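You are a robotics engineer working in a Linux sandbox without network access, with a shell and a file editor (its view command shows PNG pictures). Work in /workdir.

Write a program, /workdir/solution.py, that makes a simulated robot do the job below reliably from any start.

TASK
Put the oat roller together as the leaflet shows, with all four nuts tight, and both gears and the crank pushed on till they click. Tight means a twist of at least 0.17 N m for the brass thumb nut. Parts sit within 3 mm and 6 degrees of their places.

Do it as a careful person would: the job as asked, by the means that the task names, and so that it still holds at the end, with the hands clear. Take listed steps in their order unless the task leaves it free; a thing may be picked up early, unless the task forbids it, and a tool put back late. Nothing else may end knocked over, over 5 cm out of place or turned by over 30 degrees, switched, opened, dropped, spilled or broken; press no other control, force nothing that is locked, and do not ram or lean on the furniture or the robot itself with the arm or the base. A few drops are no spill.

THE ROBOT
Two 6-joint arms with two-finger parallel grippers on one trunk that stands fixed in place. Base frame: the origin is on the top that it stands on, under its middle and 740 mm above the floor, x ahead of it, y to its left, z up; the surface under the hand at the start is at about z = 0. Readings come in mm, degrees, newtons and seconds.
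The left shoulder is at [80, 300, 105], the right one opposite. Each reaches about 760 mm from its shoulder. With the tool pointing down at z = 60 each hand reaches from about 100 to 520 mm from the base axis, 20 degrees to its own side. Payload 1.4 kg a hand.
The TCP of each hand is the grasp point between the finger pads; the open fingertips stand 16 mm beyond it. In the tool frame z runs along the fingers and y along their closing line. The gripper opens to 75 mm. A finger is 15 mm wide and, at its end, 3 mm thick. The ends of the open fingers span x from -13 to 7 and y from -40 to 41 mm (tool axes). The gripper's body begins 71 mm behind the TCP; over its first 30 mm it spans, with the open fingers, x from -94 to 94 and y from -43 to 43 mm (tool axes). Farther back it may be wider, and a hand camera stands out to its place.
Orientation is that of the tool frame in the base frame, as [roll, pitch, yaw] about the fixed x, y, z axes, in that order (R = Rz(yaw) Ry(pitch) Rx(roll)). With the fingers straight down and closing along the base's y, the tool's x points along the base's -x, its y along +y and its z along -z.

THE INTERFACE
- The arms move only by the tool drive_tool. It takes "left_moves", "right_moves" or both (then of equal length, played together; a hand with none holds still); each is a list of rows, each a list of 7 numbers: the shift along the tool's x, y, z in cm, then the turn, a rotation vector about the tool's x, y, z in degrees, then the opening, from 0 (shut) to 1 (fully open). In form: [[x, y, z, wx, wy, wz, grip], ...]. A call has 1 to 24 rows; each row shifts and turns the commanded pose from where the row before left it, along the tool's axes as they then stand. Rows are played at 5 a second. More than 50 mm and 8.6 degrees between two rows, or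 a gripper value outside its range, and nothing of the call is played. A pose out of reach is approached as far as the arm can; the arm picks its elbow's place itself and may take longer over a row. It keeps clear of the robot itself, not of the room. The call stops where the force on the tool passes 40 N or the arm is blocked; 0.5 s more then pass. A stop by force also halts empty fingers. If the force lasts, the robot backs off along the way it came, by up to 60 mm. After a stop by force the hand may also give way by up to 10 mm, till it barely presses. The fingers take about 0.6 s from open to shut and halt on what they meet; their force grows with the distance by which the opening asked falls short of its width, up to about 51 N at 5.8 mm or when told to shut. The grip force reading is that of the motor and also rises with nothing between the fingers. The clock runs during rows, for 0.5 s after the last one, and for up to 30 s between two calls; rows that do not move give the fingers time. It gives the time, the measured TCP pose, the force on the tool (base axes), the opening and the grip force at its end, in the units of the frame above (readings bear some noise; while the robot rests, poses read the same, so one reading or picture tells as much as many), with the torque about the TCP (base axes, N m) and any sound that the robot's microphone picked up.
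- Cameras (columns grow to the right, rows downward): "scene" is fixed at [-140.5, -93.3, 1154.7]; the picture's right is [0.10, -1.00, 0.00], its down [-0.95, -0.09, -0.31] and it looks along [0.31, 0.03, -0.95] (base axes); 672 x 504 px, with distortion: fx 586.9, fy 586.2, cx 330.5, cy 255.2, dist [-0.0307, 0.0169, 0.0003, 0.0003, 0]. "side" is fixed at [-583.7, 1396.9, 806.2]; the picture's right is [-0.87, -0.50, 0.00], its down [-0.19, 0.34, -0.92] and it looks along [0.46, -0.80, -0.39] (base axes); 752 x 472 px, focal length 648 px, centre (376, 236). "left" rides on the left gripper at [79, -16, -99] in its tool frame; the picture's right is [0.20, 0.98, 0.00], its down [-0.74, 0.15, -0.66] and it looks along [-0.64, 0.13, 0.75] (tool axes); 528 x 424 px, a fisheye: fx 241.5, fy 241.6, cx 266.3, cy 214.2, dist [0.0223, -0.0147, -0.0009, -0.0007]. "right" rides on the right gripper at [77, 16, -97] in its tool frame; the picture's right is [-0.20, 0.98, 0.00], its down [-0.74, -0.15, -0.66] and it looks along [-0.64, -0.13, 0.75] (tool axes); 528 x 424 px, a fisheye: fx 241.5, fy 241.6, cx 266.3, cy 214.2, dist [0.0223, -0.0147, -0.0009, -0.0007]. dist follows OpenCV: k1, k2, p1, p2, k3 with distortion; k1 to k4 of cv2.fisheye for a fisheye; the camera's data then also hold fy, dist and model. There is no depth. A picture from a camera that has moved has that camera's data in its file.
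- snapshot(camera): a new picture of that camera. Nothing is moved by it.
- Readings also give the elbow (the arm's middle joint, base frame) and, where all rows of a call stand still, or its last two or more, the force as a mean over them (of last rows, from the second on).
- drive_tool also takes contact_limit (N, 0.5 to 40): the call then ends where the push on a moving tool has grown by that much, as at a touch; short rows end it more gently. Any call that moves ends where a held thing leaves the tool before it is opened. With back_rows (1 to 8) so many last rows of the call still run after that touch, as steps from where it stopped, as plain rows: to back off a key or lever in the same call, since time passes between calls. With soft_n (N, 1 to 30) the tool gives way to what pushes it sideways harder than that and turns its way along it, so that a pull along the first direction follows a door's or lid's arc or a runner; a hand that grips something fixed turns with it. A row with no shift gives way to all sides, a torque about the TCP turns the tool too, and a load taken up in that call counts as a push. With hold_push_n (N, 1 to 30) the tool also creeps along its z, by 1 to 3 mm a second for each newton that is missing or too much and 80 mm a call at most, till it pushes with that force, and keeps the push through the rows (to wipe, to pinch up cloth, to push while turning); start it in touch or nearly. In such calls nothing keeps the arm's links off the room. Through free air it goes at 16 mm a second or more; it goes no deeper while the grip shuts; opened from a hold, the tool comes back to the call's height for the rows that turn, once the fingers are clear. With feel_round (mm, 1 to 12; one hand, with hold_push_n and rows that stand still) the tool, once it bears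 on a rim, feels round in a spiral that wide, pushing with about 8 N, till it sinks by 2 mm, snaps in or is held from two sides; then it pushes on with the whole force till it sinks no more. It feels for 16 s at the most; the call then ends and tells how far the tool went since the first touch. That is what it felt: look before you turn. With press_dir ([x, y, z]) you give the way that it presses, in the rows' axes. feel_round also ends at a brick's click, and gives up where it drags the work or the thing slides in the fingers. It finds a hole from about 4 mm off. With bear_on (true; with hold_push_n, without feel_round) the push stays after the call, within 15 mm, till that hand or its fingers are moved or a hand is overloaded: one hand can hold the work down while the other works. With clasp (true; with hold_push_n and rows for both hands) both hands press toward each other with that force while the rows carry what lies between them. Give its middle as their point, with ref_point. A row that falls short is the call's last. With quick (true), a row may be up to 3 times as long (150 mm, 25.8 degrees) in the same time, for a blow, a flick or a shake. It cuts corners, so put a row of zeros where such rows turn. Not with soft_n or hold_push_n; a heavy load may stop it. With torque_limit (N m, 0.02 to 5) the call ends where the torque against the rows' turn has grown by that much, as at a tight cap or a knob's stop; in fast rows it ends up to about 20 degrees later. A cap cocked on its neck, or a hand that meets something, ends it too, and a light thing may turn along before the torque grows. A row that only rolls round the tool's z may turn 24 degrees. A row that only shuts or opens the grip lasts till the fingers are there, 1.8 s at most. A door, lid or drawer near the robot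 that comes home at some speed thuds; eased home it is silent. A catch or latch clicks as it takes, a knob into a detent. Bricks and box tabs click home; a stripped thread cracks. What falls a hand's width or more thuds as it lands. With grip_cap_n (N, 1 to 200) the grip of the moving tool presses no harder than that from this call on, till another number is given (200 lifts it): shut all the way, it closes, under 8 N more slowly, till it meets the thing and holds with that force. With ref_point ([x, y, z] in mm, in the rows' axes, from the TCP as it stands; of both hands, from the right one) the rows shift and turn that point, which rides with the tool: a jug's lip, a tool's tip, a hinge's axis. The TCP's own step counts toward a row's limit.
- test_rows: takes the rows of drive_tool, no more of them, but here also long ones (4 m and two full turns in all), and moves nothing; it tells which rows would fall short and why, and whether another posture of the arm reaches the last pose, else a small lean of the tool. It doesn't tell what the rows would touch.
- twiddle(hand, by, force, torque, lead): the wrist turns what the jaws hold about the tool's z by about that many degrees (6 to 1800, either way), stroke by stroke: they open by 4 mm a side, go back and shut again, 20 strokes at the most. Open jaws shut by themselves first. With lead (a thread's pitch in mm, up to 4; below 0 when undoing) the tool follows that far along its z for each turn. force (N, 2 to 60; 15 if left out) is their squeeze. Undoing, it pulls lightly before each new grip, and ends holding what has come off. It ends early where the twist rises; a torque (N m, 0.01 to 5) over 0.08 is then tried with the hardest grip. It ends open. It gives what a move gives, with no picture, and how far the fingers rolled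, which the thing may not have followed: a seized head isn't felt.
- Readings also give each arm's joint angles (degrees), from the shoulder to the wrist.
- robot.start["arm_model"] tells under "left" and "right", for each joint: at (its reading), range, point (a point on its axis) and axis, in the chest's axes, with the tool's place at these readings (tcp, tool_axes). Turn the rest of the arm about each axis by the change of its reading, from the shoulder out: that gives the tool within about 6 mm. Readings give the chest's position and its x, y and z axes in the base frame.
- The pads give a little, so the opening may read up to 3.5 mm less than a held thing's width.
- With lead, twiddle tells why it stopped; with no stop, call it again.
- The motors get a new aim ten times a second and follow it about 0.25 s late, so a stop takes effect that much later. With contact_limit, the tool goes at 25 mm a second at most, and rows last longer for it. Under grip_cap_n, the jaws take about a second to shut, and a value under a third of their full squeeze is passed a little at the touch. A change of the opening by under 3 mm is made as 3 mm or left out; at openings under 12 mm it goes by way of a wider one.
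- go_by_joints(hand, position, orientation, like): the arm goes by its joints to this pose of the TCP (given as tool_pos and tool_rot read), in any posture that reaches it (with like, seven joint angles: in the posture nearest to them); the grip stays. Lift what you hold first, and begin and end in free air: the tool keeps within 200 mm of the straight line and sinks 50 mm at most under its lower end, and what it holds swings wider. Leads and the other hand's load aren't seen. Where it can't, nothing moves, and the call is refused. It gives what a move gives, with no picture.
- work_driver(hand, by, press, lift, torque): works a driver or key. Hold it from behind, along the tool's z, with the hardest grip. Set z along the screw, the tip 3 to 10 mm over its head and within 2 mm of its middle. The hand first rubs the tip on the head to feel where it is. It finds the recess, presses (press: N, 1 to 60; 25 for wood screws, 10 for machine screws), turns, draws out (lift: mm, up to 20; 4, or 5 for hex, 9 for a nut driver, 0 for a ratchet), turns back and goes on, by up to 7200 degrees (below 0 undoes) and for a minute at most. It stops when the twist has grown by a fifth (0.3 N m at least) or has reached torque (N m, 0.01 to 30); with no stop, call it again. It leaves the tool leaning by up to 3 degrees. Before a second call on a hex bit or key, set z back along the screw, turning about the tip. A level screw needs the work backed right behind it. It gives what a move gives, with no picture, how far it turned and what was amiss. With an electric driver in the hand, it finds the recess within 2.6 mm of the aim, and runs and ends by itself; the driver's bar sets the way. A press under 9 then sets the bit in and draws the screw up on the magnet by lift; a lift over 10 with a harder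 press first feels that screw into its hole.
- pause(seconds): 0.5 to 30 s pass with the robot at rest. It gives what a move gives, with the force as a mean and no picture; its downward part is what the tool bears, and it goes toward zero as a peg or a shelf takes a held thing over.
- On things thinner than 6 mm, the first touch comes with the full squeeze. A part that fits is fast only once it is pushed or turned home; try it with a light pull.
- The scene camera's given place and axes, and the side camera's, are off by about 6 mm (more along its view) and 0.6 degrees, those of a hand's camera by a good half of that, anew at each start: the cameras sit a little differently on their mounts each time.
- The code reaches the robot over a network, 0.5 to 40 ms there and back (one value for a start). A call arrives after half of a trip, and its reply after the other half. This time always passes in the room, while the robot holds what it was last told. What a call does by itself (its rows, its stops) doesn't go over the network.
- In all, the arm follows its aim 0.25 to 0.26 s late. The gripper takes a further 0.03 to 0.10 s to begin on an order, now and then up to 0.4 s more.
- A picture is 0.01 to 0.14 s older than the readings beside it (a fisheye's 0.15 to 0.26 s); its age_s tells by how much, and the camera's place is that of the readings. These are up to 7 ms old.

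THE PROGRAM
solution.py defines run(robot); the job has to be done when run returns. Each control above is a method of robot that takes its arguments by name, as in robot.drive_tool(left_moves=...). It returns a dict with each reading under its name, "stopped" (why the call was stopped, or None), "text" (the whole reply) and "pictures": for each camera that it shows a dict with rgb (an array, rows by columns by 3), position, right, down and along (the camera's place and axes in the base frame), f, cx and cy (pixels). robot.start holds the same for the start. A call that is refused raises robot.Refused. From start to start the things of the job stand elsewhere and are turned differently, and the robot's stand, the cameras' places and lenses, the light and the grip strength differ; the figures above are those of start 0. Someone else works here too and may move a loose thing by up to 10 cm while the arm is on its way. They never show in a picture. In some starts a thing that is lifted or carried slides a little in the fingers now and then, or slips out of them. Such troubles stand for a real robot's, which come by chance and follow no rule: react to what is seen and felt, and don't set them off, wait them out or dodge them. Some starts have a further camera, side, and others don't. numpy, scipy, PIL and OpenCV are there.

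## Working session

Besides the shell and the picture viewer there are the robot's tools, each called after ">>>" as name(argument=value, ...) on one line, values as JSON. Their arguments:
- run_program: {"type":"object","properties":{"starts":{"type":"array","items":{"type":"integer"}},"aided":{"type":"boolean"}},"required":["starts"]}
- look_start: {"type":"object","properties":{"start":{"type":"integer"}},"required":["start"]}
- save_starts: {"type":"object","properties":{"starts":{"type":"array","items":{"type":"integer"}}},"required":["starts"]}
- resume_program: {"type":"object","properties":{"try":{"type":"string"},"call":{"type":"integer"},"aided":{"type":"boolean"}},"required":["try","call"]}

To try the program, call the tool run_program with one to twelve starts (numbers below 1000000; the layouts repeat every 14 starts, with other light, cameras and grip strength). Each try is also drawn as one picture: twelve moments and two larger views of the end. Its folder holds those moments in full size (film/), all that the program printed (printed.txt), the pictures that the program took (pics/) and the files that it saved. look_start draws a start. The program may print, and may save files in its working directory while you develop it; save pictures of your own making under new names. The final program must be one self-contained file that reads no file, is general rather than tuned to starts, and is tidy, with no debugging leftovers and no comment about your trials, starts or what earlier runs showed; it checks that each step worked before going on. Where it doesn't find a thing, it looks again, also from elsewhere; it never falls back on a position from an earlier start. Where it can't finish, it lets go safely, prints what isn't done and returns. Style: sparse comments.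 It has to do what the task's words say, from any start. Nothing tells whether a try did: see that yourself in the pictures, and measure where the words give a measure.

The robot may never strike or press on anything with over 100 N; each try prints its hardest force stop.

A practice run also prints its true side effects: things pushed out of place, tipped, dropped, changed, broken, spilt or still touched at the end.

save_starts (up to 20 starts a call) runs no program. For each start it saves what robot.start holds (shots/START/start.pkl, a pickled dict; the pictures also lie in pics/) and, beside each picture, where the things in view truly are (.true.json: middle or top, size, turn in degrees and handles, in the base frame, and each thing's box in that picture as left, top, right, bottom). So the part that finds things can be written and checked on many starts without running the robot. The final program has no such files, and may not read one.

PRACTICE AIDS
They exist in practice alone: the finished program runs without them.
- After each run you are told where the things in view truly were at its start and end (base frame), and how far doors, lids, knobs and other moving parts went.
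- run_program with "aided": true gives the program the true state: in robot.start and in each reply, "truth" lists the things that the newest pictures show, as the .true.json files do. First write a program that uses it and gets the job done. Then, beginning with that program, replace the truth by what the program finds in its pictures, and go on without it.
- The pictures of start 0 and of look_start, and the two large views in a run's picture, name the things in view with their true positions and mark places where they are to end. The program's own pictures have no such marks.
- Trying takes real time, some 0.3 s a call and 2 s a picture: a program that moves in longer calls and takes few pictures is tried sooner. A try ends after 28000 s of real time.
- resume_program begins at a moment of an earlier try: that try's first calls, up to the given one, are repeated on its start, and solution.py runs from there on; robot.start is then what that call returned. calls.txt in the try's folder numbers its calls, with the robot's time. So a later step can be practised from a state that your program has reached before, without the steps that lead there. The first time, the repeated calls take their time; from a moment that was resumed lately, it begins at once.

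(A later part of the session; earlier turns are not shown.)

```bash
cd /workdir && cat src/g_plan.py src/h_arm.py
```

```text
# ---------------------------------------------------------------- keeping clear

def beads(a, b, radius, count):
    return np.c_[np.linspace(a, b, count), np.full(count, radius)]


LINK_BALLS = ((1, beads((0, 0, 130), (0, 0, 225), 38, 3)), (2, beads((0, 0, 0), (-50, 0, 10), 52, 2)),
              (2, beads((-60, 0, 50), (-60, 0, 245), 38, 6)), (3, beads((0, 0, 0), (0, 0, 74), 42, 3)),
              (3, beads((-55, 0, 74), (-55, 0, 74), 42, 1)))
FIXED_BALLS = np.vstack([beads((0, 0, 5), (0, 0, 25), 48, 2), beads((0, 0, 65), (0, 0, 65), 38, 1),
                         beads((0, 0, 75), (-165, 0, 600), 28, 22), beads((-70, 0, 560), (-110, 0, 780), 80, 4)]
                        + [beads((60, y, 10), (75, y, 110), 52, 4) for y in (-300, 300)])
FOOT_PLATES = np.array([(x, s * y, 4) for s in (-1, 1) for x in range(22, 103, 8) for y in range(200, 401, 8)], float)


def arm_balls(arm, q, hand=True):
    """Centres (..., n, 3) and radii (n) of the spheres round an arm and what it holds."""
    F = arm.links(q)
    sets = [(F[k], balls) for k, balls in LINK_BALLS]
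    if hand:
        tool = F[5] @ shift(*TCP_FROM_WRIST)
        sets.append((tool, hand_shape(5 * int(np.ceil(arm.grip / 5)), arm.chain.sign).balls))
        sets += [(tool @ t.rel, t.shape.balls) for t in arm.world.things if t.parent is arm]
    return np.concatenate([apply(T, b[:, :3]) for T, b in sets], -2), np.concatenate([b[:, 3] for _, b in sets])


class Room:
    """Everything that one arm must keep clear of. `extra` holds (shape, pose) pairs that are not there yet."""

    def __init__(self, arm, skip=(), extra=(), alone=False, slack=0.0):
        self.arm, self.slack, world = arm, slack, arm.world
        solids = [(t.shape, t.pose) for t in world.things if t not in skip and not t.lost and t.parent is not arm]
        P = np.vstack([FOOT_PLATES] + [apply(T, shape.skin[0]) for shape, T in solids + list(extra)])
        self.points = P[P[:, 2] > 2]
        self.tree = cKDTree(self.points)
        others = [] if alone else [np.column_stack(arm_balls(h, h.q)) for h in world.hands if h is not arm]
        self.balls = np.vstack([FIXED_BALLS] + [b + [0, 0, 0, 12] for b in others])
        self.walls = [inv(t.pose)[0] - [0, 0, 0, 230] for t in world.of('leaflet')]

    def ball_gaps(self, q, hand=True):
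        C, r = arm_balls(self.arm, q, hand)
        d = np.minimum(self.tree.query(C, distance_upper_bound=75)[0], C[..., 2])
        for wall in self.walls:
            d = np.minimum(d, -(C @ wall[:3] + wall[3]))
        flat = C.reshape(-1, 3)
        near = self.balls[cKDTree(flat).query(self.balls[:, :3])[0] < self.balls[:, 3] + 75]
        if len(near):
            d = np.minimum(d, (cdist(flat, near[:, :3]) - near[:, 3]).min(1).reshape(d.shape))
        for k in range(4):
            d[..., 13:] = np.minimum(d[..., 13:], np.linalg.norm(C[..., 13:, :] - C[..., k, None, :], axis=-1) - r[k] - 8)
        return np.minimum(d - r, 20)

    def hand_gap(self, T, opening):
        """The least room (mm) round the hand at T; its body counts as nearer than its fingers."""
        shape, I = hand_shape(round(opening), self.arm.chain.sign), inv(T)
        extra = np.where(np.arange(len(shape.solids)) < 6, 0.0, 4.0)
        corners = apply(T, shape.hull)
        gaps = [corners[:, 2].min() - 4 * (shape.hull[corners[:, 2].argmin(), 2] < -20), 12.0]
        P = apply(I, self.points[np.all((self.points > corners.min(0) - 14) & (self.points < corners.max(0) + 14), 1)])
        P = P[np.all((P > shape.hull.min(0) - 14) & (P < shape.hull.max(0) + 14), 1)]
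        if len(P):
            gaps.append((shape.depth(P) - extra).min())
        own = np.column_stack(arm_balls(self.arm, self.arm.joints_for(T, False)[0], False))[:4]
        balls, covers = np.vstack([self.balls, own]), shape.balls
        gaps.append((cdist(apply(I, balls[:, :3]), covers[:, :3]) - balls[:, 3:] - covers[:, 3]).min())
        gaps += [-(corners @ wall[:3] + wall[3]).max() for wall in self.walls]
        return min(gaps)

    def crowding(self, poses, opening):
        """A cost for passing through these tool poses; infinite if something is in the way."""
        room, least = 12.0, 1 - self.slack
        for T in poses:
            room = min(room, self.hand_gap(T, opening))
            if room < least:
                return np.inf
        room = min(room, self.ball_gaps(self.arm.joints_for(poses, False)[0], False).min())
        return 4 / (max(room, 1) + 1) - 0.3 + max(1 - room, 0) if room >= least else np.inf

    def best(self, paths, costs, opening, patience=60):
        """Of some paths (n, k, 4, 4) of the tool, the cheapest one that can be followed: (cost, index)."""
        costs = costs + strain(self.arm, paths, self.slack).max(1)
        found = (np.inf, None)
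        for i in np.argsort(costs)[:patience]:
            if costs[i] >= found[0] - 0.1:
                break
            cost = costs[i] + self.crowding(paths[i], opening)
            if cost < found[0]:
                found = (cost, i)
        return found

    def raised(self, q, lift, pull):
        """The posture q with the wrist lifted and drawn toward a middle distance."""
        foot = self.arm.chain.foot
        w = self.arm.chain.frames(q)[3][:3, 3] - foot
        r = w[0] * np.cos(np.radians(q[0])) + w[1] * np.sin(np.radians(self.arm.chain.sign * q[0])) - 20
        w = np.array([r + pull * (210 - r), w[2] + lift])
        d, fore = np.clip(np.linalg.norm(w), 150, 505), np.hypot(*FORE)
        elbow = np.arccos((d * d - UPPER ** 2 - fore ** 2) / (2 * UPPER * fore))
        shoulder = np.degrees(np.arctan2(*w) - np.arctan2(fore * np.sin(elbow), UPPER + fore * np.cos(elbow)))
        elbow = np.degrees(elbow) + STRAIGHT
        return np.clip([q[0], shoulder, elbow, q[1:4].sum() - shoulder - elbow, q[4], q[5]], Q_LOW + 4, Q_HIGH - 4)

    def route(self, a, b):
        """Joint waypoints from a to b that keep clear, or None."""
        ends = self.ball_gaps(np.array([a, b]))
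        places = arm_balls(self.arm, np.array([a, b]))[0]

        def shortfall(Q, margin):
            C = arm_balls(self.arm, Q)[0]
            need = [gaps - 2 + 0.2 * np.maximum(np.linalg.norm(C - c, axis=-1) - 45, 0) for gaps, c in zip(ends, places)]
            return np.max(np.minimum(np.minimum(*need), margin) - self.ball_gaps(Q))

        def clear(p, q, margin):
            key = frozenset((p.tobytes(), q.tobytes())), margin
            if key not in tried:
                Q = np.linspace(p, q, int(span(p, q) / 14) + 2)
                tried[key] = all(shortfall(part, margin) <= 0 for part in (Q[2::5], Q) if len(part))
            return tried[key]

        def span(p, q):
            return np.abs(p - q) @ [6.5, 6, 5, 3.5, 2.5, 1.8]

        def length(way):
            return sum(map(span, way, way[1:]))

        def exits(q, margin):
            T = self.arm.chain.forward(q)
            asides = [T @ shift(z=-50)] + [moved(T, rz(a)[:3, :3] @ (45, 0, 15)) for a in range(0, 360, 45)]
            steps = [[q, p] for p, room in zip(*self.arm.chain.inverse(np.array(asides))) if room > 2]
            found = []
            for way in [[q]] + steps:
                if len(found) < 10 and clear(q, way[-1], margin):
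                    lifted = [self.raised(way[-1], lift, pull) for lift in (40, 90, 150, 230) for pull in (0, 0.35, 1)]
                    found += [way] + [way + [p] for p in lifted if clear(way[-1], p, margin)]
            return found

        tried, rng = {}, np.random.default_rng(0)
        for margin in (16, 6):
            if clear(a, b, margin):
                return np.array([a, b])
            ups = exits(a, margin), exits(b, margin)
            if not all(ups):
                continue
            ways = sorted((p + q[::-1] for p, q in product(*ups)), key=length)
            for way in ways[:60] + ways[60::3]:
                if all(clear(p, q, margin) for p, q in zip(way, way[1:])):
                    return np.array(way)
            for _ in range(150):
                p, q = (up[rng.integers(len(up))] for up in ups)
                between = p[-1] + rng.random(6) * (q[-1] - p[-1]) + rng.normal(size=6) * [8, 0, 0, 25, 25, 25]
                between = self.raised(between, rng.uniform(0, 150), rng.random())
                if clear(p[-1], between, margin) and clear(q[-1], between, margin):
                    return np.array(p + [between] + q[::-1])
        return None


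def strain(arm, poses, slack=0.0):
    """A cost for tool poses near the joints' limits; infinite beyond them."""
    margin = arm.joints_for(poses, False)[1]
    return np.where(margin > 3 - slack, 8 / np.maximum(margin, 2.5), np.inf)


# ---------------------------------------------------------------- ways to hold things

class Grip:
    def __init__(self, tool, centre, width, cost):
        self.tool, self.centre, self.width, self.cost = tool, np.array(centre, float), width, cost

    def opening(self, spare):
        return max(self.width + 2 * spare, 13)


def grips(centre, closing, width, leans, depth, cost=0.0, flips=(0, 180)):
    """Grips from above (along the thing's -z), the contact `depth` beyond the TCP."""
    anchor = pose(np.array([np.cross(closing, (0, 0, -1)), closing, (0, 0, -1)]).T, centre)
    return [Grip(anchor @ rz(flip) @ ry(lean) @ shift(z=-depth), centre, width, cost + (lean / 55) ** 2)
            for flip in flips for lean in leans]


@lru_cache(None)
def grips_of(kind):
    X, Y, leans = (1, 0, 0), (0, 1, 0), (-55, -47, -40, -30, -15, 0, 15, 30, 45)
    out = []
    if kind == 'frame':
        for y, z in ((-38, 68), (-26, 66), (0, 71), (26, 66), (38, 68)):
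            out += grips((0, y, z), X, 15.8, leans, 7.5, abs(y) / 30)
    elif kind == 'box':
        out = grips((0, -70.5, 22), X, 18.8, leans, 7) + grips((0, -74.5, 23), X, 18.8, leans, 9, 0.5)
    elif kind in ROLLERS:
        for x, (depth, cost) in product((-8, 0, 8), ((8, 0), (12.5, 0.6))):
            out += grips((x, 0, 0), Y, 31, leans, depth, cost + abs(x) / 30)
        out += grips((0, 0, 12), X, 60, (-15, 0, 15), 12, 0.8) + grips((0, 0, 13.5), X, 60, (-45, -38, -28, 28), 13.5, 1.0)
    elif kind == 'bar':
        for az in range(0, 180, 15):
            out += grips((0, 0, 16.5), rz(az)[:3, 0], 4.8, (-15, 0, 15), 11.8, 0, (0,))
            out += grips((0, 0, 18), rz(az)[:3, 0], 4.8, (-45, -38, -28, 28), 13, 0.2, (0,))
    elif kind == 'nut':
        out = grips((0, 0, 9.5), X, 23.5, leans[3:-1], 10, 0, (0,)) + grips((0, 0, 11), X, 23.5, leans, 13, 0.3, (0,))
    elif kind in ROUND:
        width = 35 if kind == 'white gear' else 27.5
        out = grips((0, 0, 7.5), X, width, leans[3:-1], 12, 0, (0,)) + grips((0, 0, 9), X, width, leans, 13.5, 0.3, (0,))
    elif kind == 'crank':
        lying = [grips((14, -z, 0), X, 6, leans, 10, z / 50) for z in (24, 32)] + [grips((40, -55, 0), Y, 22, leans, 9, 1)]
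        for g, side in product(sum(lying, []), (90, -90)):
            turned = rx(90) if side > 0 else rx(90) @ ry(180) @ shift(-2 * g.centre[0])
            out.append(Grip(turned @ g.tool, apply(turned, g.centre), g.width, g.cost))
    elif kind == 'hopper':
        for k in (-20, 0, 20):
            out += grips((k, 44.5, 71.5), Y, 3, leans, 11.5, abs(k) / 30) + grips((52.5, k, 71.5), X, 3, leans, 11.5, 0.2 + abs(k) / 30)
    elif kind == 'lid':
        for az in range(0, 180, 15):
            out += grips((0, 0, 24), rz(az)[:3, 0], 25, leans, 8, 0, (0,))
    elif kind == 'base':
        for at, az in product(STUDS, range(0, 360, 30)):
            out += grips((*at, 100), rz(az)[:3, 0], 5.8, (-60, -45, -30, -15, 0), 2, 0, (0,))
    own = shape_of(kind).skin[0]
    return [g for g in out if hand_shape(round(g.width + 1.6)).depth(apply(inv(g.tool), own)).min() > 0.1]


@lru_cache(None)
def symmetries(kind):
    if kind in ROLLERS:
        return rx(np.arange(0, 360, 10.0))
    return rz(np.arange(0, 360, 15.0 if kind in ROUND else 180.0 if kind in ('bar', 'hopper', 'lid') else 360.0))


# ---------------------------------------------------------------- moving an arm

UP = np.array([0.0, 0.0, 1.0])
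STIFFNESS = np.array([300, 440, 400, 11, 14.5, 11]) * np.pi / 180


class Trouble(Exception):
    """A step did not work; it may be tried again."""


class Arm(ArmModel):
    """`aim` is the commanded pose as far as it is known, `target` the readings it should lead to."""

    def __init__(self, robot, world, side):
        super().__init__(world, side)
        self.robot, self.heard = robot, ''
        self.read(robot.start)
        self.target, self.aim, self.grip = self.q, self.chain.forward(self.q), self.opening
        self.push = None

    def read(self, reply):
        R = Rotation.from_euler('xyz', reply[self.side + '_tool_rot'], degrees=True).as_matrix()
        self.q = self.chain.inverse(pose(R, reply[self.side + '_tool_pos']))[0]
        self.opening, self.squeeze = reply[self.side + '_opening'], reply[self.side + '_finger_force']
        self.force = np.array(reply.get(self.side + '_mean force', reply[self.side + '_force']), float)
        self.torque = np.array(reply[self.side + '_wrist_torque'], float)
        self.stopped = reply.get('stopped')
        self.heard += reply.get('text', '').lower()
        self.note(reply)  #D

    @property
    def held(self):
        return next((t for t in self.world.things if t.parent is self), None)

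    def give(self, q, push=None):
        """How far the soft joints must be aimed beyond q to carry the load and put a (point, force) on it."""
        loads = [push] if push else []
        if self.held and self.load:
            loads.append((apply(self.held.rel, self.held.shape.middle), self.load * UP))
        return sum((self.chain.effort(q, *load) for load in loads), np.zeros(np.shape(q))) / STIFFNESS

    def resync(self):
        self.target, self.push = self.q, None
        self.aim = self.chain.forward(self.q + self.give(self.q))

    def play(self, aims, grips, **options):
        rows, stride = [], 3 if options.get('quick') else 1
        for B, grip in zip(aims, grips):
            d, a = gap(self.aim, B)
            count, A = int(max(d / 48, a / 8.3) / stride) + 1, self.aim
            for k in range(count):
                C = blend(A, B, (k + 1) / count)
                step, self.aim = twist_of(inv(self.aim) @ C), C
                rows.append([*map(float, step[3:] / 10), *map(float, np.degrees(step[:3])), min(grip, 75) / 75])
        self.grip = grips[-1]
        calls = -(-len(rows) // 24)
        for k in range(calls):
            part = rows[k * len(rows) // calls:(k + 1) * len(rows) // calls]
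            reply = self.robot.drive_tool(**{self.side + '_moves': part}, **options)
            self.read(reply)
            if self.stopped or 'out of reach' in reply['text']:
                self.stopped = self.stopped or 'out of reach'
                self.resync()
                return False
        return True

    def follow(self, way, pace=35, trust=0.5, push=None, grip=None, rest=2, **options):
        """Goes through joint waypoints; in free air, `trust` of the remaining error is learnt."""
        way = [self.target, *way]
        Q = np.vstack([np.linspace(a, b, int(np.abs(a - b).max()) + 2) for a, b in zip(way, way[1:])])
        share = np.linspace(0, 1, len(Q))[:, None]
        Q = Q + share * self.give(Q, push) + (1 - share) * self.give(Q, self.push)
        T = self.chain.forward(Q)
        turns = np.degrees(np.linalg.norm(log_rot(np.swapaxes(T[:-1, :3, :3], 1, 2) @ T[1:, :3, :3]), axis=1))
        time = np.cumsum(np.r_[0, np.maximum(np.linalg.norm(np.diff(T[:, :3, 3], axis=0), axis=1) / pace,
                                             turns / (20 if options.get('quick') else min(7.5, pace / 2))) + 1e-9])
        count = int(time[-1] + 1 + 1.2 * (time[-1] > 1))
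        speed = np.minimum(np.minimum(np.arange(count), np.arange(count)[::-1]) + 1, 2.0)
        at = np.cumsum(speed) / speed.sum() * time[-1]
        aims = self.chain.forward(np.stack([np.interp(at, time, joint) for joint in Q.T], -1))
        aims = [*aims, *[aims[-1]] * rest]
        self.target, self.push = way[-1], push
        if not self.play(aims, [self.grip if grip is None else grip] * len(aims), **options):
            return False
        self.aim = blend(self.aim, self.chain.forward(self.q + self.give(self.q, push)), trust)
        return True

    def line(self, T, pace=12, **options):
        A = self.tool_at(self.target)
        count = int(max(gap(A, T)) / 5) + 1
        Q, margin = self.joints_for(np.array([blend(A, T, (k + 1) / count) for k in range(count)]))
        if margin.min() < -3:
            raise Trouble('a pose is out of reach')
        return self.follow(np.clip(Q, Q_LOW - 1, Q_HIGH + 1), pace, **options)

    def settle(self, T, point, free=UP, within=0.35):
        """Brings a point of the tool frame to where T has it; along `free` a larger error is let pass."""
        for _ in range(5):
            error = apply(self.pose, point) - apply(T, point)
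            if np.linalg.norm(error - 0.65 * free * (error @ free)) < within and gap(self.pose, T)[1] < 0.5:
                break
            self.line(T, trust=0.6)
        log('settle', np.round(error, 2))  #D

    def travel(self, q, grip=None):
        self.grip = max(self.grip, grip or 0)
        way = Room(self).route(self.target, q)
        if way is None:
            raise Trouble('no clear way for the %s arm' % self.side)
        if not self.follow(way[1:], 32 if self.held else 42, grip=grip):
            raise Trouble('the %s arm was stopped on its way: %s' % (self.side, self.stopped))

    def fingers(self, opening, **options):
        return self.play([self.aim] * 2, [opening] * 2, **options)

    def look(self, things=None):
        self.view = View(self.robot.snapshot(camera=self.side)['pictures'][self.side])
        self.forget_play(np.exp(-np.abs(self.q - self.seen_at).max() / 15))
        self.seen_at = self.q
        before = self.camera  #D
        tracks = self.world.observe(self, self.view, things, self.held is None and self.opening > 12)
        self.looks += any(t.thing.match > 0.38 for t in tracks if t.thing in self.world.things)
        self.drawn(tracks, before)  #D
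```

```bash
cd /workdir && cat src/i_job.py
```

```text
# ---------------------------------------------------------------- carrying things

TIP = np.array([0.0, 0.0, 15.5])


class Place:
    """Where a thing is to go: it comes in against `out` and first meets its seat `entry` before the goal."""

    def __init__(self, goal, out=UP, entry=0.0, turns=None, push=0.0):
        self.goal, self.out, self.entry, self.turns, self.push = goal, out, entry, turns, push

    def at(self, distance, goal=None):
        return moved(self.goal if goal is None else goal, self.out * distance)

    def goals(self, kind):
        return self.goal @ (symmetries(kind) if self.turns is None else self.turns)

    def paths(self, G):
        return np.stack([G, self.at(self.entry / 2, G), G @ shift(z=-18), G @ shift(z=-36), self.at(self.entry + 16, G)], -3)


def pick_paths(G):
    return np.stack([G, G @ shift(z=-18), G @ shift(z=-42), moved(G, 22 * UP)], -3)


def slant(paths):
    """A cost for a tilted closing line; infinite where the hand would dip into the table."""
    low = apply(paths[:, 0], hand_shape(20, 1.0).hull)[..., 2].min(-1)
    return np.where(low > -4, 0.6 * paths[:, 0, 2, 1] ** 2, np.inf)


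def wrench(room, poses, force):
    """A cost for what a push with the fingertips asks of the soft wrist."""
    arm = room.arm
    torque = np.abs(arm.chain.effort(arm.joints_for(poses, False)[0], TIP, force)[..., 3:]).max(-1)
    return np.where(torque < 3 + room.slack / 5, torque ** 2 / 2, np.inf)


def touches(spot, out, toward, azimuths, leans, opening=0):
    """Tool poses whose foremost fingertip corner touches a spot on a face that looks along `out`."""
    side = unit(np.cross(toward, out))
    frame = pose(np.array([np.cross(side, -out), side, -out]).T, spot)
    G = frame @ rz(np.array(azimuths, float))[:, None, None] @ ry(np.array(leans, float))[:, None] @ rz(np.arange(0, 360, 15.0))
    G, tips = G.reshape(-1, 4, 4), hand_shape(opening).hull
    tips = apply(G, tips[tips[:, 2] > 15]) - spot
    weight = np.exp(-(tips @ out))[..., None]
    contact = (tips * weight).sum(1) / weight.sum(1)
    return moved(G, -contact + (contact @ out - (tips @ out).min(1))[:, None] * out)


class Choices:
    """What each grip would cost one arm at one end of a carry; the exact cost is worked out on demand."""

    def __init__(self, room, grips, paths, spares, costs=0.0):
        self.room, self.grips, self.paths, self.spares, self.known = room, grips, paths, spares, {}
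        self.costs = costs + slant(paths.reshape(-1, *paths.shape[2:])).reshape(paths.shape[:2])
        self.bound = (self.costs + strain(room.arm, paths, room.slack).max(-1)).min(1)

    def exact(self, i):
        """Cost, index of the path, and the room to leave beside each finger."""
        if i not in self.known:
            for k, spare in enumerate(self.spares):
                cost, j = self.room.best(self.paths[i], self.costs[i], self.grips[i].opening(spare))
                self.known[i] = cost + k, j, spare
                if j is not None:
                    break
        return self.known[i]

    def some(self, count):
        """Indices of workable grips, spread over the cheaper ones."""
        order = [i for i in np.argsort(self.bound + [g.cost for g in self.grips]) if self.bound[i] < np.inf]
        return list(islice((i for i in order if self.exact(i)[0] < np.inf), count))


def pick_choices(room, kind, T, grips):
    tools = np.array([g.tool for g in grips])[:, None]
    return Choices(room, grips, pick_paths(T @ symmetries(kind) @ tools), (6, 3))


def place_choices(room, kind, place, grips):
    goals = place.goals(kind)
    G = goals @ np.array([g.tool for g in grips])[:, None]
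    costs = wrench(room, G, -place.push * place.out) if place.push else 0.0
    return Choices(room, grips, place.paths(G), (3.5, 2), costs + 2 * (kind == 'crank') * (1 - goals[:, 2, 2]))


def cheapest(first, second):
    """The grip that serves both ends of a carry best: (cost, index)."""
    own = np.array([g.cost for g in first.grips])
    bound, found = own + first.bound + second.bound, (np.inf, None)
    for i in np.argsort(bound):
        if bound[i] >= found[0] - 0.3:
            break
        cost = own[i] + second.exact(i)[0]
        if cost + first.bound[i] < found[0] and cost + first.exact(i)[0] < found[0]:
            found = cost + first.exact(i)[0], i
    return found


class Hands:
    """Picking up and putting down."""

    def __init__(self, robot):
        self.robot, self.world = robot, World()
        self.arms = [Arm(robot, self.world, side) for side in ('left', 'right')]

    def park(self, arm, yaws=(-20, -50, 10, -80, 40)):
        for yaw in yaws:
            q = np.array([yaw, -28, 95, 55, 90, 0.0])
            if np.abs(arm.target - q).max() < 1 or Room(arm).ball_gaps(q[None]).min() > 15:
                return arm.travel(q) if np.abs(arm.target - q).max() >= 1 else None

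    def clear_for(self, arm):
        for other in self.arms:
            if other is not arm:
                self.park(other)

    def sight(self, arm, thing):
        arm.look()
        if (thing.match or 0) < 0.38:
            raise Trouble('the %s is not where it was' % thing.kind)

    def grasp(self, arm, thing, choices, i):
        _, j, spare = choices.exact(i)
        grip, turn = choices.grips[i], symmetries(thing.kind)[j]
        tool, centre = turn @ grip.tool, apply(turn, grip.centre)
        log('PICK', thing.kind, arm.side, np.round(thing.pose[:3, 3]), 'tool z', np.round((thing.pose @ tool)[:3, 2], 2), 'x', np.round((thing.pose @ tool)[:3, 0], 2), 'centre', grip.centre, 'cost', round(grip.cost, 2), round(choices.exact(i)[0], 2), spare)  #D
        self.clear_for(arm)
        arm.travel(arm.joints_for(thing.pose @ tool @ shift(z=-42))[0], grip.opening(spare))
        self.world.loosen(thing, spread((0, 0, 1), (1, 1, 0)), pose(thing.pose[:3, :3].T, thing.shape.middle))
        self.sight(arm, thing)
        arm.line(thing.pose @ tool @ shift(z=-18))
        self.sight(arm, thing)
        arm.line(thing.pose @ tool, 8)
        arm.settle(thing.pose @ tool, apply(inv(tool), centre), within=0.6)
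        arm.hold = Grip(tool, centre, grip.width, grip.cost)
        return spare

    def pick(self, arm, thing, choices, i):
        spare = self.grasp(arm, thing, choices, i)
        grip, tool, centre = arm.hold, arm.hold.tool, arm.hold.centre
        self.world.hand_over(thing, arm)
        arm.fingers(0)
        log('closed', arm.opening, 'for', grip.width, 'rel', np.round(twist_of(inv(tool) @ inv(thing.rel)) * [57.3, 57.3, 57.3, 1, 1, 1], 1))  #D
        if not grip.width - 4.5 < arm.opening < grip.width + 2.5 or arm.opening < 0.8:
            self.let_go(arm, grip.opening(spare), None)
            raise Trouble('the grip on the %s failed' % thing.kind)
        axes = pose(tool[:3, :3], centre)
        self.world.loosen(thing, spread((1.5, 0.5, 1.5), (0.4, 1.5, 0.4)), axes)
        self.world.pin(thing, inv(tool), spread((0.5, 20, 0.5), (20, 0.2, 20)), axes)
        arm.load = WEIGHT.get(thing.kind, 0.3)
        arm.line(moved(arm.pose, 22 * UP), 8, rest=2)
        self.check_hold(arm, 1.0)

    def check_hold(self, arm, slip):
        thing = arm.held
        self.world.loosen(thing, slip * spread((0.4, 1.5, 0.8), (1, 0.1, 1)), pose(arm.hold.tool[:3, :3], arm.hold.centre))
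        arm.look()
        log('in hand', np.round(twist_of(inv(arm.hold.tool) @ inv(thing.rel)) * [57.3, 57.3, 57.3, 1, 1, 1], 1), thing.match, 'F', arm.force, arm.torque)  #D

    def let_go(self, arm, opening, parent):
        thing = arm.held
        self.world.hand_over(thing, parent)
        arm.load = 0.0
        arm.target = arm.q
        arm.play([arm.chain.forward(arm.q)] * 3, [arm.grip, opening, opening])
        self.world.loosen(thing, spread(0.7, 0.7))
        arm.line(arm.pose @ shift(z=-36), 8)

    def carry(self, arm, place):
        """Brings the held thing to just before its place; returns the goal chosen and the room beside the fingers."""
        thing = arm.held
        grip = Grip(inv(thing.rel), arm.hold.centre, arm.hold.width, 0)
        cost, j, spare = place_choices(Room(arm, alone=True, slack=2.5), thing.kind, place, [grip]).exact(0)
        if j is None:
            raise Trouble('the %s cannot be put in place as it is held' % thing.kind)
        turn = inv(place.goal) @ place.goals(thing.kind)[j]
        log('CARRY', thing.kind, cost, 'tool z', np.round((place.goal @ turn @ grip.tool)[:3, 2], 2))  #D
        arm.travel(arm.joints_for(place.at(place.entry + 16) @ turn @ grip.tool)[0])
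        self.check_hold(arm, 1.5)
        return turn, spare

    def set_down(self, arm, T):
        thing, place = arm.held, Place(T)
        turn, spare = self.carry(arm, place)
        arm.line(place.at(-1.5) @ turn @ inv(thing.rel), 4, trust=0)
        self.let_go(arm, arm.hold.opening(spare), None)
        self.world.put_on_table(thing, T @ turn, 2, 3)
        arm.look()

    def insert(self, arm, locate, bite=5):
        """Feeds the held thing into the place that `locate` gives from what is known; True once it has entered."""
        thing = arm.held
        turn, spare = self.carry(arm, locate())
        for offset in ((0, 0), (0, 0), (1, 0), (-0.5, 0.9), (-0.5, -0.9), (0.9, 1.6), (-1.8, 0), (0.9, -1.6)):
            for _ in range(2):
                place = locate()
                T = place.at(place.entry + 3) @ turn @ inv(thing.rel)
                arm.line(T, 6)
                arm.look()
                place = locate()
                if gap(T @ thing.rel, place.at(place.entry + 3) @ turn)[0] < 1.5:
                    break
            side = unit(np.cross(place.out, (0.1, 1, 0.1)))
            aside = offset[0] * side + offset[1] * np.cross(place.out, side)
            T = moved(place.at(place.entry + 2.5), aside) @ turn @ inv(thing.rel)
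            arm.line(T)
            arm.settle(T, thing.rel[:3, 3], place.out)
            before = arm.force
            depth = min(bite, place.entry)
            arm.line(moved(T, -place.out * (2.5 + depth)), 1.5, trust=0, rest=2)
            left = (thing.pose[:3, 3] - place.goal[:3, 3]) @ place.out
            log('bite', offset, 'left', round(left, 1), 'of', place.entry, 'F', arm.force - before, arm.torque, 'off', np.round(twist_of(inv(place.goal @ turn) @ thing.pose) * [57.3, 57.3, 57.3, 1, 1, 1], 1))  #D
            if left < place.entry - depth + 1.8 and (arm.force - before) @ place.out < 5:
                return turn, spare
            arm.line(T, 3, trust=0)
        raise Trouble('the %s does not go in' % thing.kind)

    def slide(self, arm, place, turn, end=0.0, aside=0.0):
        """Slides the held thing on until it is `end` from its goal, freeing it where it catches; returns the way left."""
        thing = arm.held
        side = unit(np.cross(place.out, (0.1, 1, 0.1)))
        for k in range(6):
            def tool(distance):
                wander = 1.2 * min(k, 1) * rotvec(2.4 * k * place.out) @ side
                return moved(place.at(distance), aside + wander) @ turn @ inv(thing.rel)
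            if k:
                arm.line(tool(min(left + 2.5, place.entry - 2)), 3, trust=0)
            arm.line(tool(end - 1.5), 5, trust=0, contact_limit=6 + k)
            left = (thing.pose[:3, 3] - place.goal[:3, 3]) @ place.out
            log('slide', k, 'F', arm.force, arm.torque, 'off', self.off(thing, place, turn), arm.stopped)  #D
            if left < end + 1.6:
                break
        return left - end

    def off(self, thing, place, turn):  #D
        return np.round(twist_of(inv(place.goal @ turn) @ thing.pose) * [57.3, 57.3, 57.3, 1, 1, 1], 1)  #D

    def poke_choice(self, spot, out, force, opening=0):
        """The arm and tool pose best suited to press on a spot with the fingertips."""
        G = touches(spot, out, (0.1, 0.3, 1), range(0, 360, 30), (0, 12, 24, 36, 48), opening)
        paths = np.stack([moved(G, d * out) for d in (3, 14, 30)], 1)
        found = []
        for arm in self.arms:
            room = Room(arm, alone=True)
            cost, i = room.best(paths, wrench(room, G, -force * out) + 3 * (1 + G[:, :3, 2] @ out), opening)
            if i is not None:
                found.append((cost, arm, G[i]))
        if not found:
            raise Trouble('a spot to be pressed is out of reach')
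        return min(found, key=lambda f: f[0])[1:]

    def poke(self, thing, spot, out, force, opening=0):
        """Brings the fingertips just before a spot on a thing (in its frame); returns the arm and its pose on the thing."""
        arm, G = self.poke_choice(apply(thing.pose, spot), out, force, opening)
        tool = inv(thing.pose) @ G
        log('POKE', thing.kind, arm.side, np.round(G[:3, 2], 2))  #D
        self.clear_for(arm)
        arm.travel(arm.joints_for(moved(G, 30 * out))[0], opening)
        arm.look()
        arm.line(moved(thing.pose @ tool, 3 * out))
        return arm, tool
```

```bash
cd /workdir && cat src/j_kit.py src/k_haul.py
```

```text
# ---------------------------------------------------------------- the job

class Job(Hands):
    @property
    def base(self):
        return self.world.of('base')[0]

    def loose(self, kind):
        return [t for t in self.world.of(kind) if not t.fitted]

    def options(self, things, places):
        """Direct carries as (cost, arm, thing, pick choices, grip index, place index), cheapest first."""
        found = []
        for arm in self.arms:
            room = Room(arm, alone=True)
            grips = grips_of(things[0].kind)
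            picks = [pick_choices(room, t.kind, t.pose, grips) for t in things]
            for (thing, first), (k, place) in product(zip(things, picks), enumerate(places)):
                if first.bound.min() < np.inf:
                    cost, i = cheapest(first, place_choices(Room(arm, (thing,), alone=True), thing.kind, place, grips))
                    if i is not None:
                        found.append((cost, arm, thing, first, i, k))
        return sorted(found, key=lambda f: f[0])

    def free_spots(self, thing):
        """Middles of clear places on the table, which surely reaches as far as things stand on it."""
        stands = np.array([t.middle[:2] for t in self.world.things if not t.lost] + [(60, 300), (60, -300), (0, 0)])
        edges = ConvexHull(stands).equations
        grid = np.array(list(product(range(60, 640, 30), range(-660, 661, 30))), float)
        grid = grid[(grid @ edges[:, :2].T + edges[:, 2]).max(1) < -25]
        room = Room(self.arms[0], (thing,), alone=True)
        taken = cKDTree(np.vstack([room.points[:, :2], FIXED_BALLS[:3, :2]]))
        space = np.minimum(taken.query(grid)[0], np.linalg.norm(grid, axis=1) - 50) - thing.shape.radius
        return grid[space > 14], space[space > 14]

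    def relay(self, thing, places):
        """Sets a thing down where a hand can take it on to one of the places."""
        kind, grips = thing.kind, grips_of(thing.kind)
        spots, space = self.free_spots(thing)
        spin = rz(np.arange(0, 1 if kind in ROUND else 360, 20.0))
        lying = shift(*-thing.middle[:2]) @ thing.pose
        stops = (np.array([shift(*s) for s in spots])[:, None] @ spin @ lying).reshape(-1, 4, 4)
        cost = np.repeat(20 / np.minimum(space, 70), len(spin))
        legs = [[], []]
        for arm in self.arms:
            room = Room(arm, (thing,), alone=True)
            first = pick_choices(Room(arm, alone=True), kind, thing.pose, grips)
            legs[0] += [(arm, room, first, i, first.exact(i)[0]) for i in first.some(8)]
            for place in places:
                last = place_choices(room, kind, place, grips)
                legs[1] += [(arm, room, last, i, last.exact(i)[0]) for i in last.some(8)]
        log('relay', kind, [len(l) for l in legs], len(stops))  #D
        if not legs[0] or not legs[1]:
            raise Trouble('the %s cannot be %s' % (kind, 'put in place' if legs[0] else 'reached'))
        turns = symmetries(kind)[::3] if kind in ROUND else symmetries(kind)[:1] if kind in ROLLERS else symmetries(kind)
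        tables = []
        for leg in legs:
            table = []
            for arm, _, _, i, known in leg:
                G = stops[:, None] @ turns @ grips[i].tool
                table.append(known + grips[i].cost + np.maximum(strain(arm, G), strain(arm, G @ shift(z=-42))).min(1))
            tables.append(np.array(table))
        cost += tables[0].min(0) + tables[1].min(0)
        for s in np.argsort(cost)[:40]:
            if cost[s] == np.inf:
                break
            (arm, room, first, i, _), (taker, _, _, k, _) = (leg[t[:, s].argmin()] for leg, t in zip(legs, tables))
            then = Room(taker, (thing,), [(thing.shape, stops[s])], True)
            there = place_choices(room, kind, Place(stops[s]), [grips[i]]).exact(0)
            if there[1] is not None and pick_choices(then, kind, stops[s], [grips[k]]).exact(0)[1] is not None:
                self.pick(arm, thing, first, i)
                return self.set_down(arm, stops[s])
        raise Trouble('no place to set the %s down' % kind)

    def fetch(self, things, locators):
        """Gets one of the things into a hand that can put it in one of the places."""
        for _ in range(3):
            places = [locate() for locate in locators]
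            found = self.options(things, places)
            if found:
                _, arm, thing, first, i, k = found[0]
                self.pick(arm, thing, first, i)
                return arm, thing, k
            self.relay(min(things, key=lambda t: np.linalg.norm(t.middle - places[0].goal[:3, 3])), places)
        raise Trouble('the %s cannot be brought to its place' % things[0].kind)

    def seat(self, rel, entry, out=UP, **more):
        return lambda: Place(self.base.pose @ rel, self.base.pose[:3, :3] @ out, entry, **more)

    def drop_in(self, things, locators, play, bias=0.0, end=0.0):
        """Fits a part that only needs lowering into its place."""
        arm, thing, k = self.fetch(things, locators)
        turn, spare = self.insert(arm, locators[k])
        place = locators[k]()
        aside = bias * unit((place.goal[:3, 3] - self.base.middle) * [1, 1, 0])
        if thing.kind == 'frame':
            self.slide(arm, place, turn, 4)
            arm.line(moved(place.at(2), aside) @ turn @ inv(thing.rel), 3, trust=0)
        self.slide(arm, place, turn, end, aside)
        self.let_go(arm, arm.hold.opening(spare), self.base)
        self.confirm(arm, thing, inv(self.base.pose) @ place.goal @ turn, play)
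        return k

    def confirm(self, arm, thing, goal, play):
        self.world.pin(thing, goal, play)
        arm.look()
        log('SEATED', thing.kind, thing.match, np.round(twist_of(inv(goal) @ thing.rel) * [57.3, 57.3, 57.3, 1, 1, 1], 1))  #D
        thing.fitted = True

    def each(self, kind, locators, play, bias=0.0, end=0.0):
        locators = list(locators)
        while locators:
            locators.pop(self.drop_in(self.loose(kind), locators, play, bias, end))

    def frames(self):
        self.each('frame', [self.seat(rz(a) @ shift(STUD_X, 0, PLATE), STUD_TOP - PLATE) for a in (0, 180)], spread((0.1, 0.1, 0.8), (0.8, 0.6, 0.1)), 2.0)

    def box(self):
        self.each('box', [self.seat(shift(0, 0, PLATE), FRAME_TOP - PLATE)], spread((0.1, 0.1, 1), (1, 1, 0.1)))

    def rollers(self):
        for kind, y in (('fluted roller', -ROLLER_Y), ('black roller', ROLLER_Y)):
            self.each(kind, [self.seat(shift(0, y, SHAFT_Z), 21)], spread((50, 0.2, 0.5), (0.7, 0.5, 0.2)))

    def bars(self):
        self.each('bar', [self.seat(shift(a * STUD_X, 0, FRAME_TOP), STUD_TOP - FRAME_TOP) for a in (-1, 1)], spread((0.2, 0.2, 0.7), (0.5, 0.5, 0.1)), 0.7, 5.5)

    def hopper(self):
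        self.each('hopper', [self.seat(shift(0, 0, BAR_TOP), 11)], spread((0.2, 0.2, 1), (0.8, 0.8, 0.2)))

    def lid(self):
        hopper = self.world.of('hopper')[0]
        self.each('lid', [lambda: Place(hopper.pose @ shift(z=70), UP, 6)], spread((0.2, 0.2, 1.5), (1.2, 1.2, 0.2)))

    def sweep(self, arm, nut):
        """The longest clear arc of tool poses round a nut, in the tightening direction."""
        room, found = Room(arm, (nut,), alone=True), [(-9, None)]
        axis = shift(*nut.pose[:2, 3], BAR_TOP + 12.5)
        for lean in (-45, -35, -25, -15, 0):
            G = axis @ rz(-np.arange(0, 360, 10.0)) @ DOWN @ ry(lean) @ shift(z=-10)
            Q, margin = arm.joints_for(G, False)
            clear = [m > 5 and room.crowding(T[None], 34) < 1 for T, m in zip(G, margin)]
            for i in np.flatnonzero(clear):
                arc = [i]
                for k in np.arange(i + 1, i + 19) % 36:
                    if not clear[k] or np.abs(Q[k] - Q[arc[-1]]).max() > 22:
                        break
                    arc.append(k)
                arc = arc[:len(arc) - 1 + len(arc) % 2]
                found.append((len(arc) + min(margin[arc].min(), 20) / 20 + lean / 100, G[arc]))
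        return max(found, key=lambda f: f[0])

    def run_down(self, arm, arc, degrees):
        """Spins a nut with quick, light strokes."""
        aims = list(arm.chain.forward(arm.joints_for(arc[::2])[0]))
        for _ in range(40):
            count = min(len(aims), int(degrees / 20) + 1)
            if count < 3:
                break
            here = int(np.argmin([gap(arm.aim, A)[1] for A in aims]))
            back = [arm.aim] + aims[here::-1][1:] + aims[:1]
            done = arm.play(back + aims[:count], [34] * len(back) + [20] * count, quick=True)
            degrees -= 20 * (count - 1 if done else np.argmin([gap(arm.aim, A)[1] for A in aims]))
        arm.resync()

    def twist(self, arm, nut):
        return arm.torque[2] + np.cross(arm.pose[:3, 3] - nut.pose[:3, 3], arm.force)[2] / 1000

    def tighten(self, arm, nut, arc):
        """Turns a nut on with the hardest grip until it resists well beyond the twist asked for."""
        Q = arm.joints_for(arc)[0]
        for _ in range(14):
            here = int(np.abs(Q - arm.q).sum(1).argmin())
            arm.fingers(34)
            arm.follow(Q[here::-1], trust=0, rest=1, quick=True)
            arm.fingers(0)
            arm.follow(Q[1:], trust=0, rest=0, torque_limit=0.22)
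            log('tighten', arm.stopped, self.twist(arm, nut), arm.opening, arm.force, int(np.abs(Q - arm.q).sum(1).argmin()))  #D
            if arm.stopped or self.twist(arm, nut) > 0.18:
                T = arm.pose
                for extra in (4, 9, 14):
                    arm.line(shift(*nut.pose[:3, 3]) @ rz(-extra) @ shift(*-nut.pose[:3, 3]) @ T, trust=0, rest=0)
                    log('  more', extra, self.twist(arm, nut), arm.opening, arm.force)  #D
                    if self.twist(arm, nut) > 0.33:
                        return True
        return False

    def nut(self, locators):
        arm, nut, k = self.fetch(self.loose('nut'), locators)
        turn, spare = self.insert(arm, locators[k], 4.5)
        place = locators[k]()
        self.slide(arm, place, turn, 6)
        self.let_go(arm, arm.hold.opening(spare), self.base)
        self.confirm(arm, nut, inv(self.base.pose) @ place.at(6) @ turn, spread((0.5, 0.5, 50), (0.2, 0.2, 0.6)))
        _, arc, arm = max(((*self.sweep(a, nut), a) for a in self.arms), key=lambda f: f[0] + 3 * (f[2] is arm))
        log('arc', arm.side, len(arc), arc[0][:3, 2])  #D
        self.clear_for(arm)
        start = int(np.argmin([gap(arm.pose, G)[1] for G in arc[::2]])) * 2
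        arm.travel(arm.joints_for(arc[start] @ shift(z=-30))[0], 34)
        arm.look()
        arc = moved(arc, np.r_[nut.pose[:2, 3] - apply(arc[0], (0, 0, 10))[:2], 0])
        arm.line(arc[start])
        self.run_down(arm, arc, 1960)
        if not self.tighten(arm, nut, arc):
            raise Trouble('a nut does not get tight')
        arm.resync()
        arm.fingers(34)
        arm.line(arm.pose @ shift(z=-36))
        self.world.put(nut, inv(self.base.pose) @ place.goal, self.base, spread((0.2, 0.2, 0.01), (0.2, 0.2, 1)))
        self.confirm(arm, nut, nut.rel, spread(5, 5))
        return k

    def nuts(self):
        locators = [self.seat(shift(*at, BAR_TOP), STUD_TOP - BAR_TOP) for at in STUDS]
        while locators:
            locators.pop(self.nut(locators))

    def shaft(self, kind, y, x, end, **more):
        roller = self.world.of('fluted roller' if y < 0 else 'black roller')[0]

        def locate():
            on_base = inv(self.base.pose) @ roller.pose
            along = unit(on_base[:3, 0] * [1, 1, 0])
            T = self.base.pose @ shift(*on_base[:3, 3]) @ rz(np.degrees(np.arctan2(along[1], along[0]))) @ shift(x)
            return Place(T if kind == 'crank' else T @ ry(90), T[:3, 0], end - x, **more)
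        return locate

    def gear(self, kind, y, end):
        locate = self.shaft(kind, y, 48, end, push=16)
        arm, thing, _ = self.fetch(self.loose(kind), [locate])
        turn, spare = self.insert(arm, locate)
        place, arm.heard = locate(), ''
        T = place.goal @ turn @ inv(thing.rel)
        arm.line(T, 3, trust=0, contact_limit=8)
        log('on', 'F', arm.force, arm.torque, 'off', self.off(thing, place, turn))  #D
        for force in (6, 12, 18, 24, 30):
            arm.line(T, 3, trust=0, push=(thing.rel[:3, 3], -force * place.out), rest=3)
            log('push', force, 'F', arm.force, arm.torque, 'off', self.off(thing, place, turn), 'click' in arm.heard)  #D
            if 'click' in arm.heard:
                break
        arm.line(T, 3, trust=0)
        self.let_go(arm, arm.hold.opening(spare), self.base)
        self.confirm(arm, thing, inv(self.base.pose) @ place.goal @ turn, spread((0.5, 0.5, 50), (0.5, 0.5, 3)))

    def gears(self):
        self.gear('white gear', ROLLER_Y, 60)
        self.gear('brass gear', -ROLLER_Y, 74)

    def crank(self):
        locate = self.shaft('crank', -ROLLER_Y, 61, 74, turns=rx(np.arange(-105, 106, 15.0)))
        arm, thing, _ = self.fetch(self.loose('crank'), [locate])
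        turn, spare = self.insert(arm, locate)
        place, arm.heard = locate(), ''
        arm.line(place.at(-2) @ turn @ inv(thing.rel), 3, trust=0)
        log('on', 'F', arm.force, arm.torque, 'off', self.off(thing, place, turn))  #D
        self.let_go(arm, arm.hold.opening(spare), self.base)
        show_truth(self, 'crank')  #D
        self.world.put(thing, inv(self.base.pose) @ place.goal, self.base, spread((10, 1, 1), (4, 0.5, 0.5)))
        arm.look()
        log('crank', thing.match, self.off(thing, place, np.eye(4)))  #D
        arm, tool = self.poke(thing, (17, 0, 0), place.out, 16)
        T = locate().goal @ tool
        for force in (6, 12, 18, 24, 30):
            arm.line(T, 3, trust=0, push=(TIP, -force * place.out), rest=3)
            log('push', force, 'F', arm.force, arm.torque, 'off', apply(inv(locate().goal), apply(arm.pose, TIP)), 'click' in arm.heard)  #D
            if 'click' in arm.heard:
                break
        arm.line(moved(T, 30 * place.out))
        self.world.loosen(thing, spread((5, 0, 0), (3, 0, 0)))
        self.confirm(arm, thing, inv(self.base.pose) @ place.goal, spread((10, 1, 1), (4, 0.5, 0.5)))


def trail(state, stud, step, pieces=4):
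    """How the base (x, y, yaw in radians) swings behind a stud that is drawn along a straight step."""
    states = []
    for _ in range(pieces):
        c, s = np.cos(state[..., 2]), np.sin(state[..., 2])
        lever = np.stack([c * stud[..., 0] - s * stud[..., 1], s * stud[..., 0] + c * stud[..., 1]], -1)
        swing = (unit(lever)[..., 0] * step[..., 1] - unit(lever)[..., 1] * step[..., 0]) / pieces / SWING
        c, s = np.cos(swing), np.sin(swing)
        turned = np.stack([c * lever[..., 0] - s * lever[..., 1], s * lever[..., 0] + c * lever[..., 1]], -1)
        state = np.concatenate([state[..., :2] + lever + step / pieces - turned, (state[..., 2] + swing)[..., None]], -1)
        states.append(state)
    return np.stack(states, -2)


SWING = 170.0
RING = rz(np.arange(0, 360, 20.0))[:, :3, 0]
PRESS_SPOTS = {'white gear': 10 * RING + (0, 0, 12), 'brass gear': 9 * RING + (0, 0, 12), 'lid': 32 * RING + (0, 0, 10.8),
               'crank': [(x, side * 11, z) for x, z in ((8, 0), (30, -55), (50, -55)) for side in (-1, 1)],
               'nut': 6 * RING + (0, 0, 15), 'bar': [(0, -26, 10), (0, 26, 10)]}


def flat_pose(state):
    return moved(rz(np.degrees(state[..., 2])), state * [1, 1, 0])


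def flat_state(T):
    return np.r_[T[:2, 3], np.radians(yaw_of(T))]


def haul_choice(self, stud, step):
    base = self.base
    end = flat_pose(trail(flat_state(base.pose), stud, step)[-1])
    grips = [g for g in grips_of('base') if np.allclose(g.centre[:2], stud)]
    force = np.r_[7 * unit(step), 20]
    found = []
    for arm in self.arms:
        ends = []
        for T in (base.pose, end):
            room = Room(arm, (base,), [(base.shape, T)], True)
            G = T @ np.array([g.tool for g in grips])[:, None]
            ends.append(Choices(room, grips, pick_paths(G), (6, 4), wrench(room, G, force / 2)))
        cost, i = cheapest(*ends)
        if i is not None:
            found.append((cost, arm, ends[0], i))
    return min(found, key=lambda f: f[0], default=None)


def haul(self, stud, step):
    base = self.base
    _, arm, choices, i = haul_choice(self, stud, step)
    spare = self.grasp(arm, base, choices, i)
    arm.fingers(0)
    point, start, tool = apply(inv(arm.hold.tool), arm.hold.centre), flat_state(base.pose), inv(base.pose) @ arm.pose
    height, lift = apply(arm.pose, point)[2], 16
    for _ in range(6):
        push = point, np.r_[5 * unit(step), lift]
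        arm.line(moved(base.pose @ tool, 4 * UP), 3, trust=0, push=push)
        log('lift', lift, arm.opening, apply(arm.pose, point) - apply(base.pose @ tool, point), arm.force, arm.torque, round(gap(arm.pose, base.pose @ tool)[1], 1))  #D
        if apply(arm.pose, point)[2] > height + 3:
            break
        lift += 4
    way = moved(flat_pose(trail(start, stud, step)) @ tool, 4 * UP)
    arm.follow(arm.joints_for(way)[0], 7, trust=0, push=push)
    log('hauled', arm.opening, apply(arm.pose, point) - apply(way[-1], point), arm.force, arm.torque, round(gap(arm.pose, way[-1])[1], 1))  #D
    reached = apply(arm.pose, point)[:2] - apply(base.pose @ tool, point)[:2]
    T = flat_pose(trail(start, stud, reached)[-1])
    arm.line(T @ tool, 3, trust=0)
    self.world.put(base, T, None, spread((0.05, 0.05, 2 + np.linalg.norm(step) / 20), (2, 2, 0.1)), shift(*stud))
    arm.fingers(arm.hold.opening(spare))
    arm.resync()
    arm.line(arm.pose @ shift(z=-42), 8)
    arm.look()
    log('after', flat_state(T) * [1, 1, 57.3], flat_state(base.pose) * [1, 1, 57.3], base.match, 'from', start * [1, 1, 57.3], 'stud', stud, 'step', reached)  #D


def draw_choice(self, thing, skip=()):
    found = []
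    for arm in self.arms:
        inward = unit((arm.chain.foot - thing.middle) * [1, 1, 0])
        far = np.linalg.norm((arm.chain.foot - thing.middle)[:2])
        if far > 850:
            continue
        room = Room(arm, skip, alone=True)
        spots = apply(thing.pose, PRESS_SPOTS[thing.kind])
        spots = spots[spots[:, 2] > spots[:, 2].max() - 3]
        for spot in spots[np.argsort(-spots @ inward)[:2]]:
            G = touches(spot, UP, -inward, (-12, 0, 12), range(40, 76, 3))
            G = G[apply(G, hand_shape(0, arm.chain.sign).hull)[..., 2].min(-1) > 2]
            for length in (far - 600, 60):
                paths = np.stack([moved(G, 2.5 * UP), moved(G, 20 * UP), moved(G, 2.5 * UP + length * inward)], 1)
                cost, i = room.best(paths, np.zeros(len(G)), 0, 200)
                if i is not None:
                    found.append((cost, arm, G[i], spot, length * inward))
                    break
    return min(found, key=lambda f: f[0], default=None)


def draw_in(self, thing, force=4):
    _, arm, G, spot, step = draw_choice(self, thing)
    tool, point = inv(thing.pose) @ G, apply(inv(G), spot)
    log('DRAW', thing.kind, np.round(thing.pose[:3, 3]), np.round(G[:3, :3].T, 2).tolist(), apply(inv(thing.pose), spot), step)  #D
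    self.clear_for(arm)
    arm.travel(arm.joints_for(moved(G, 25 * UP + 40 * unit(step)))[0], 0)
    arm.look()
    arm.line(moved(thing.pose @ tool, 14 * UP))
    self.sight(arm, thing)
    G = thing.pose @ tool
    arm.line(moved(G, 3 * UP), 5)
    log('over', apply(arm.pose, point) - apply(G, point), arm.force, arm.q, arm.stopped)  #D
    arm.line(G, 3, trust=0, push=(point, -force * UP))
    log('pressed', apply(arm.pose, point) - apply(G, point), arm.force, arm.stopped)  #D
    arm.line(moved(G, step), 8, trust=0, push=(point, -force * UP))
    log('drawn', apply(arm.pose, point) - apply(G, point), arm.force, arm.stopped)  #D
    arm.line(moved(G, step + 20 * UP), 8, trust=0)
    self.world.put_on_table(thing, moved(thing.pose, step), 6, 10)
    arm.look()
    log('after', thing.pose[:3, 3], thing.match)  #D
```

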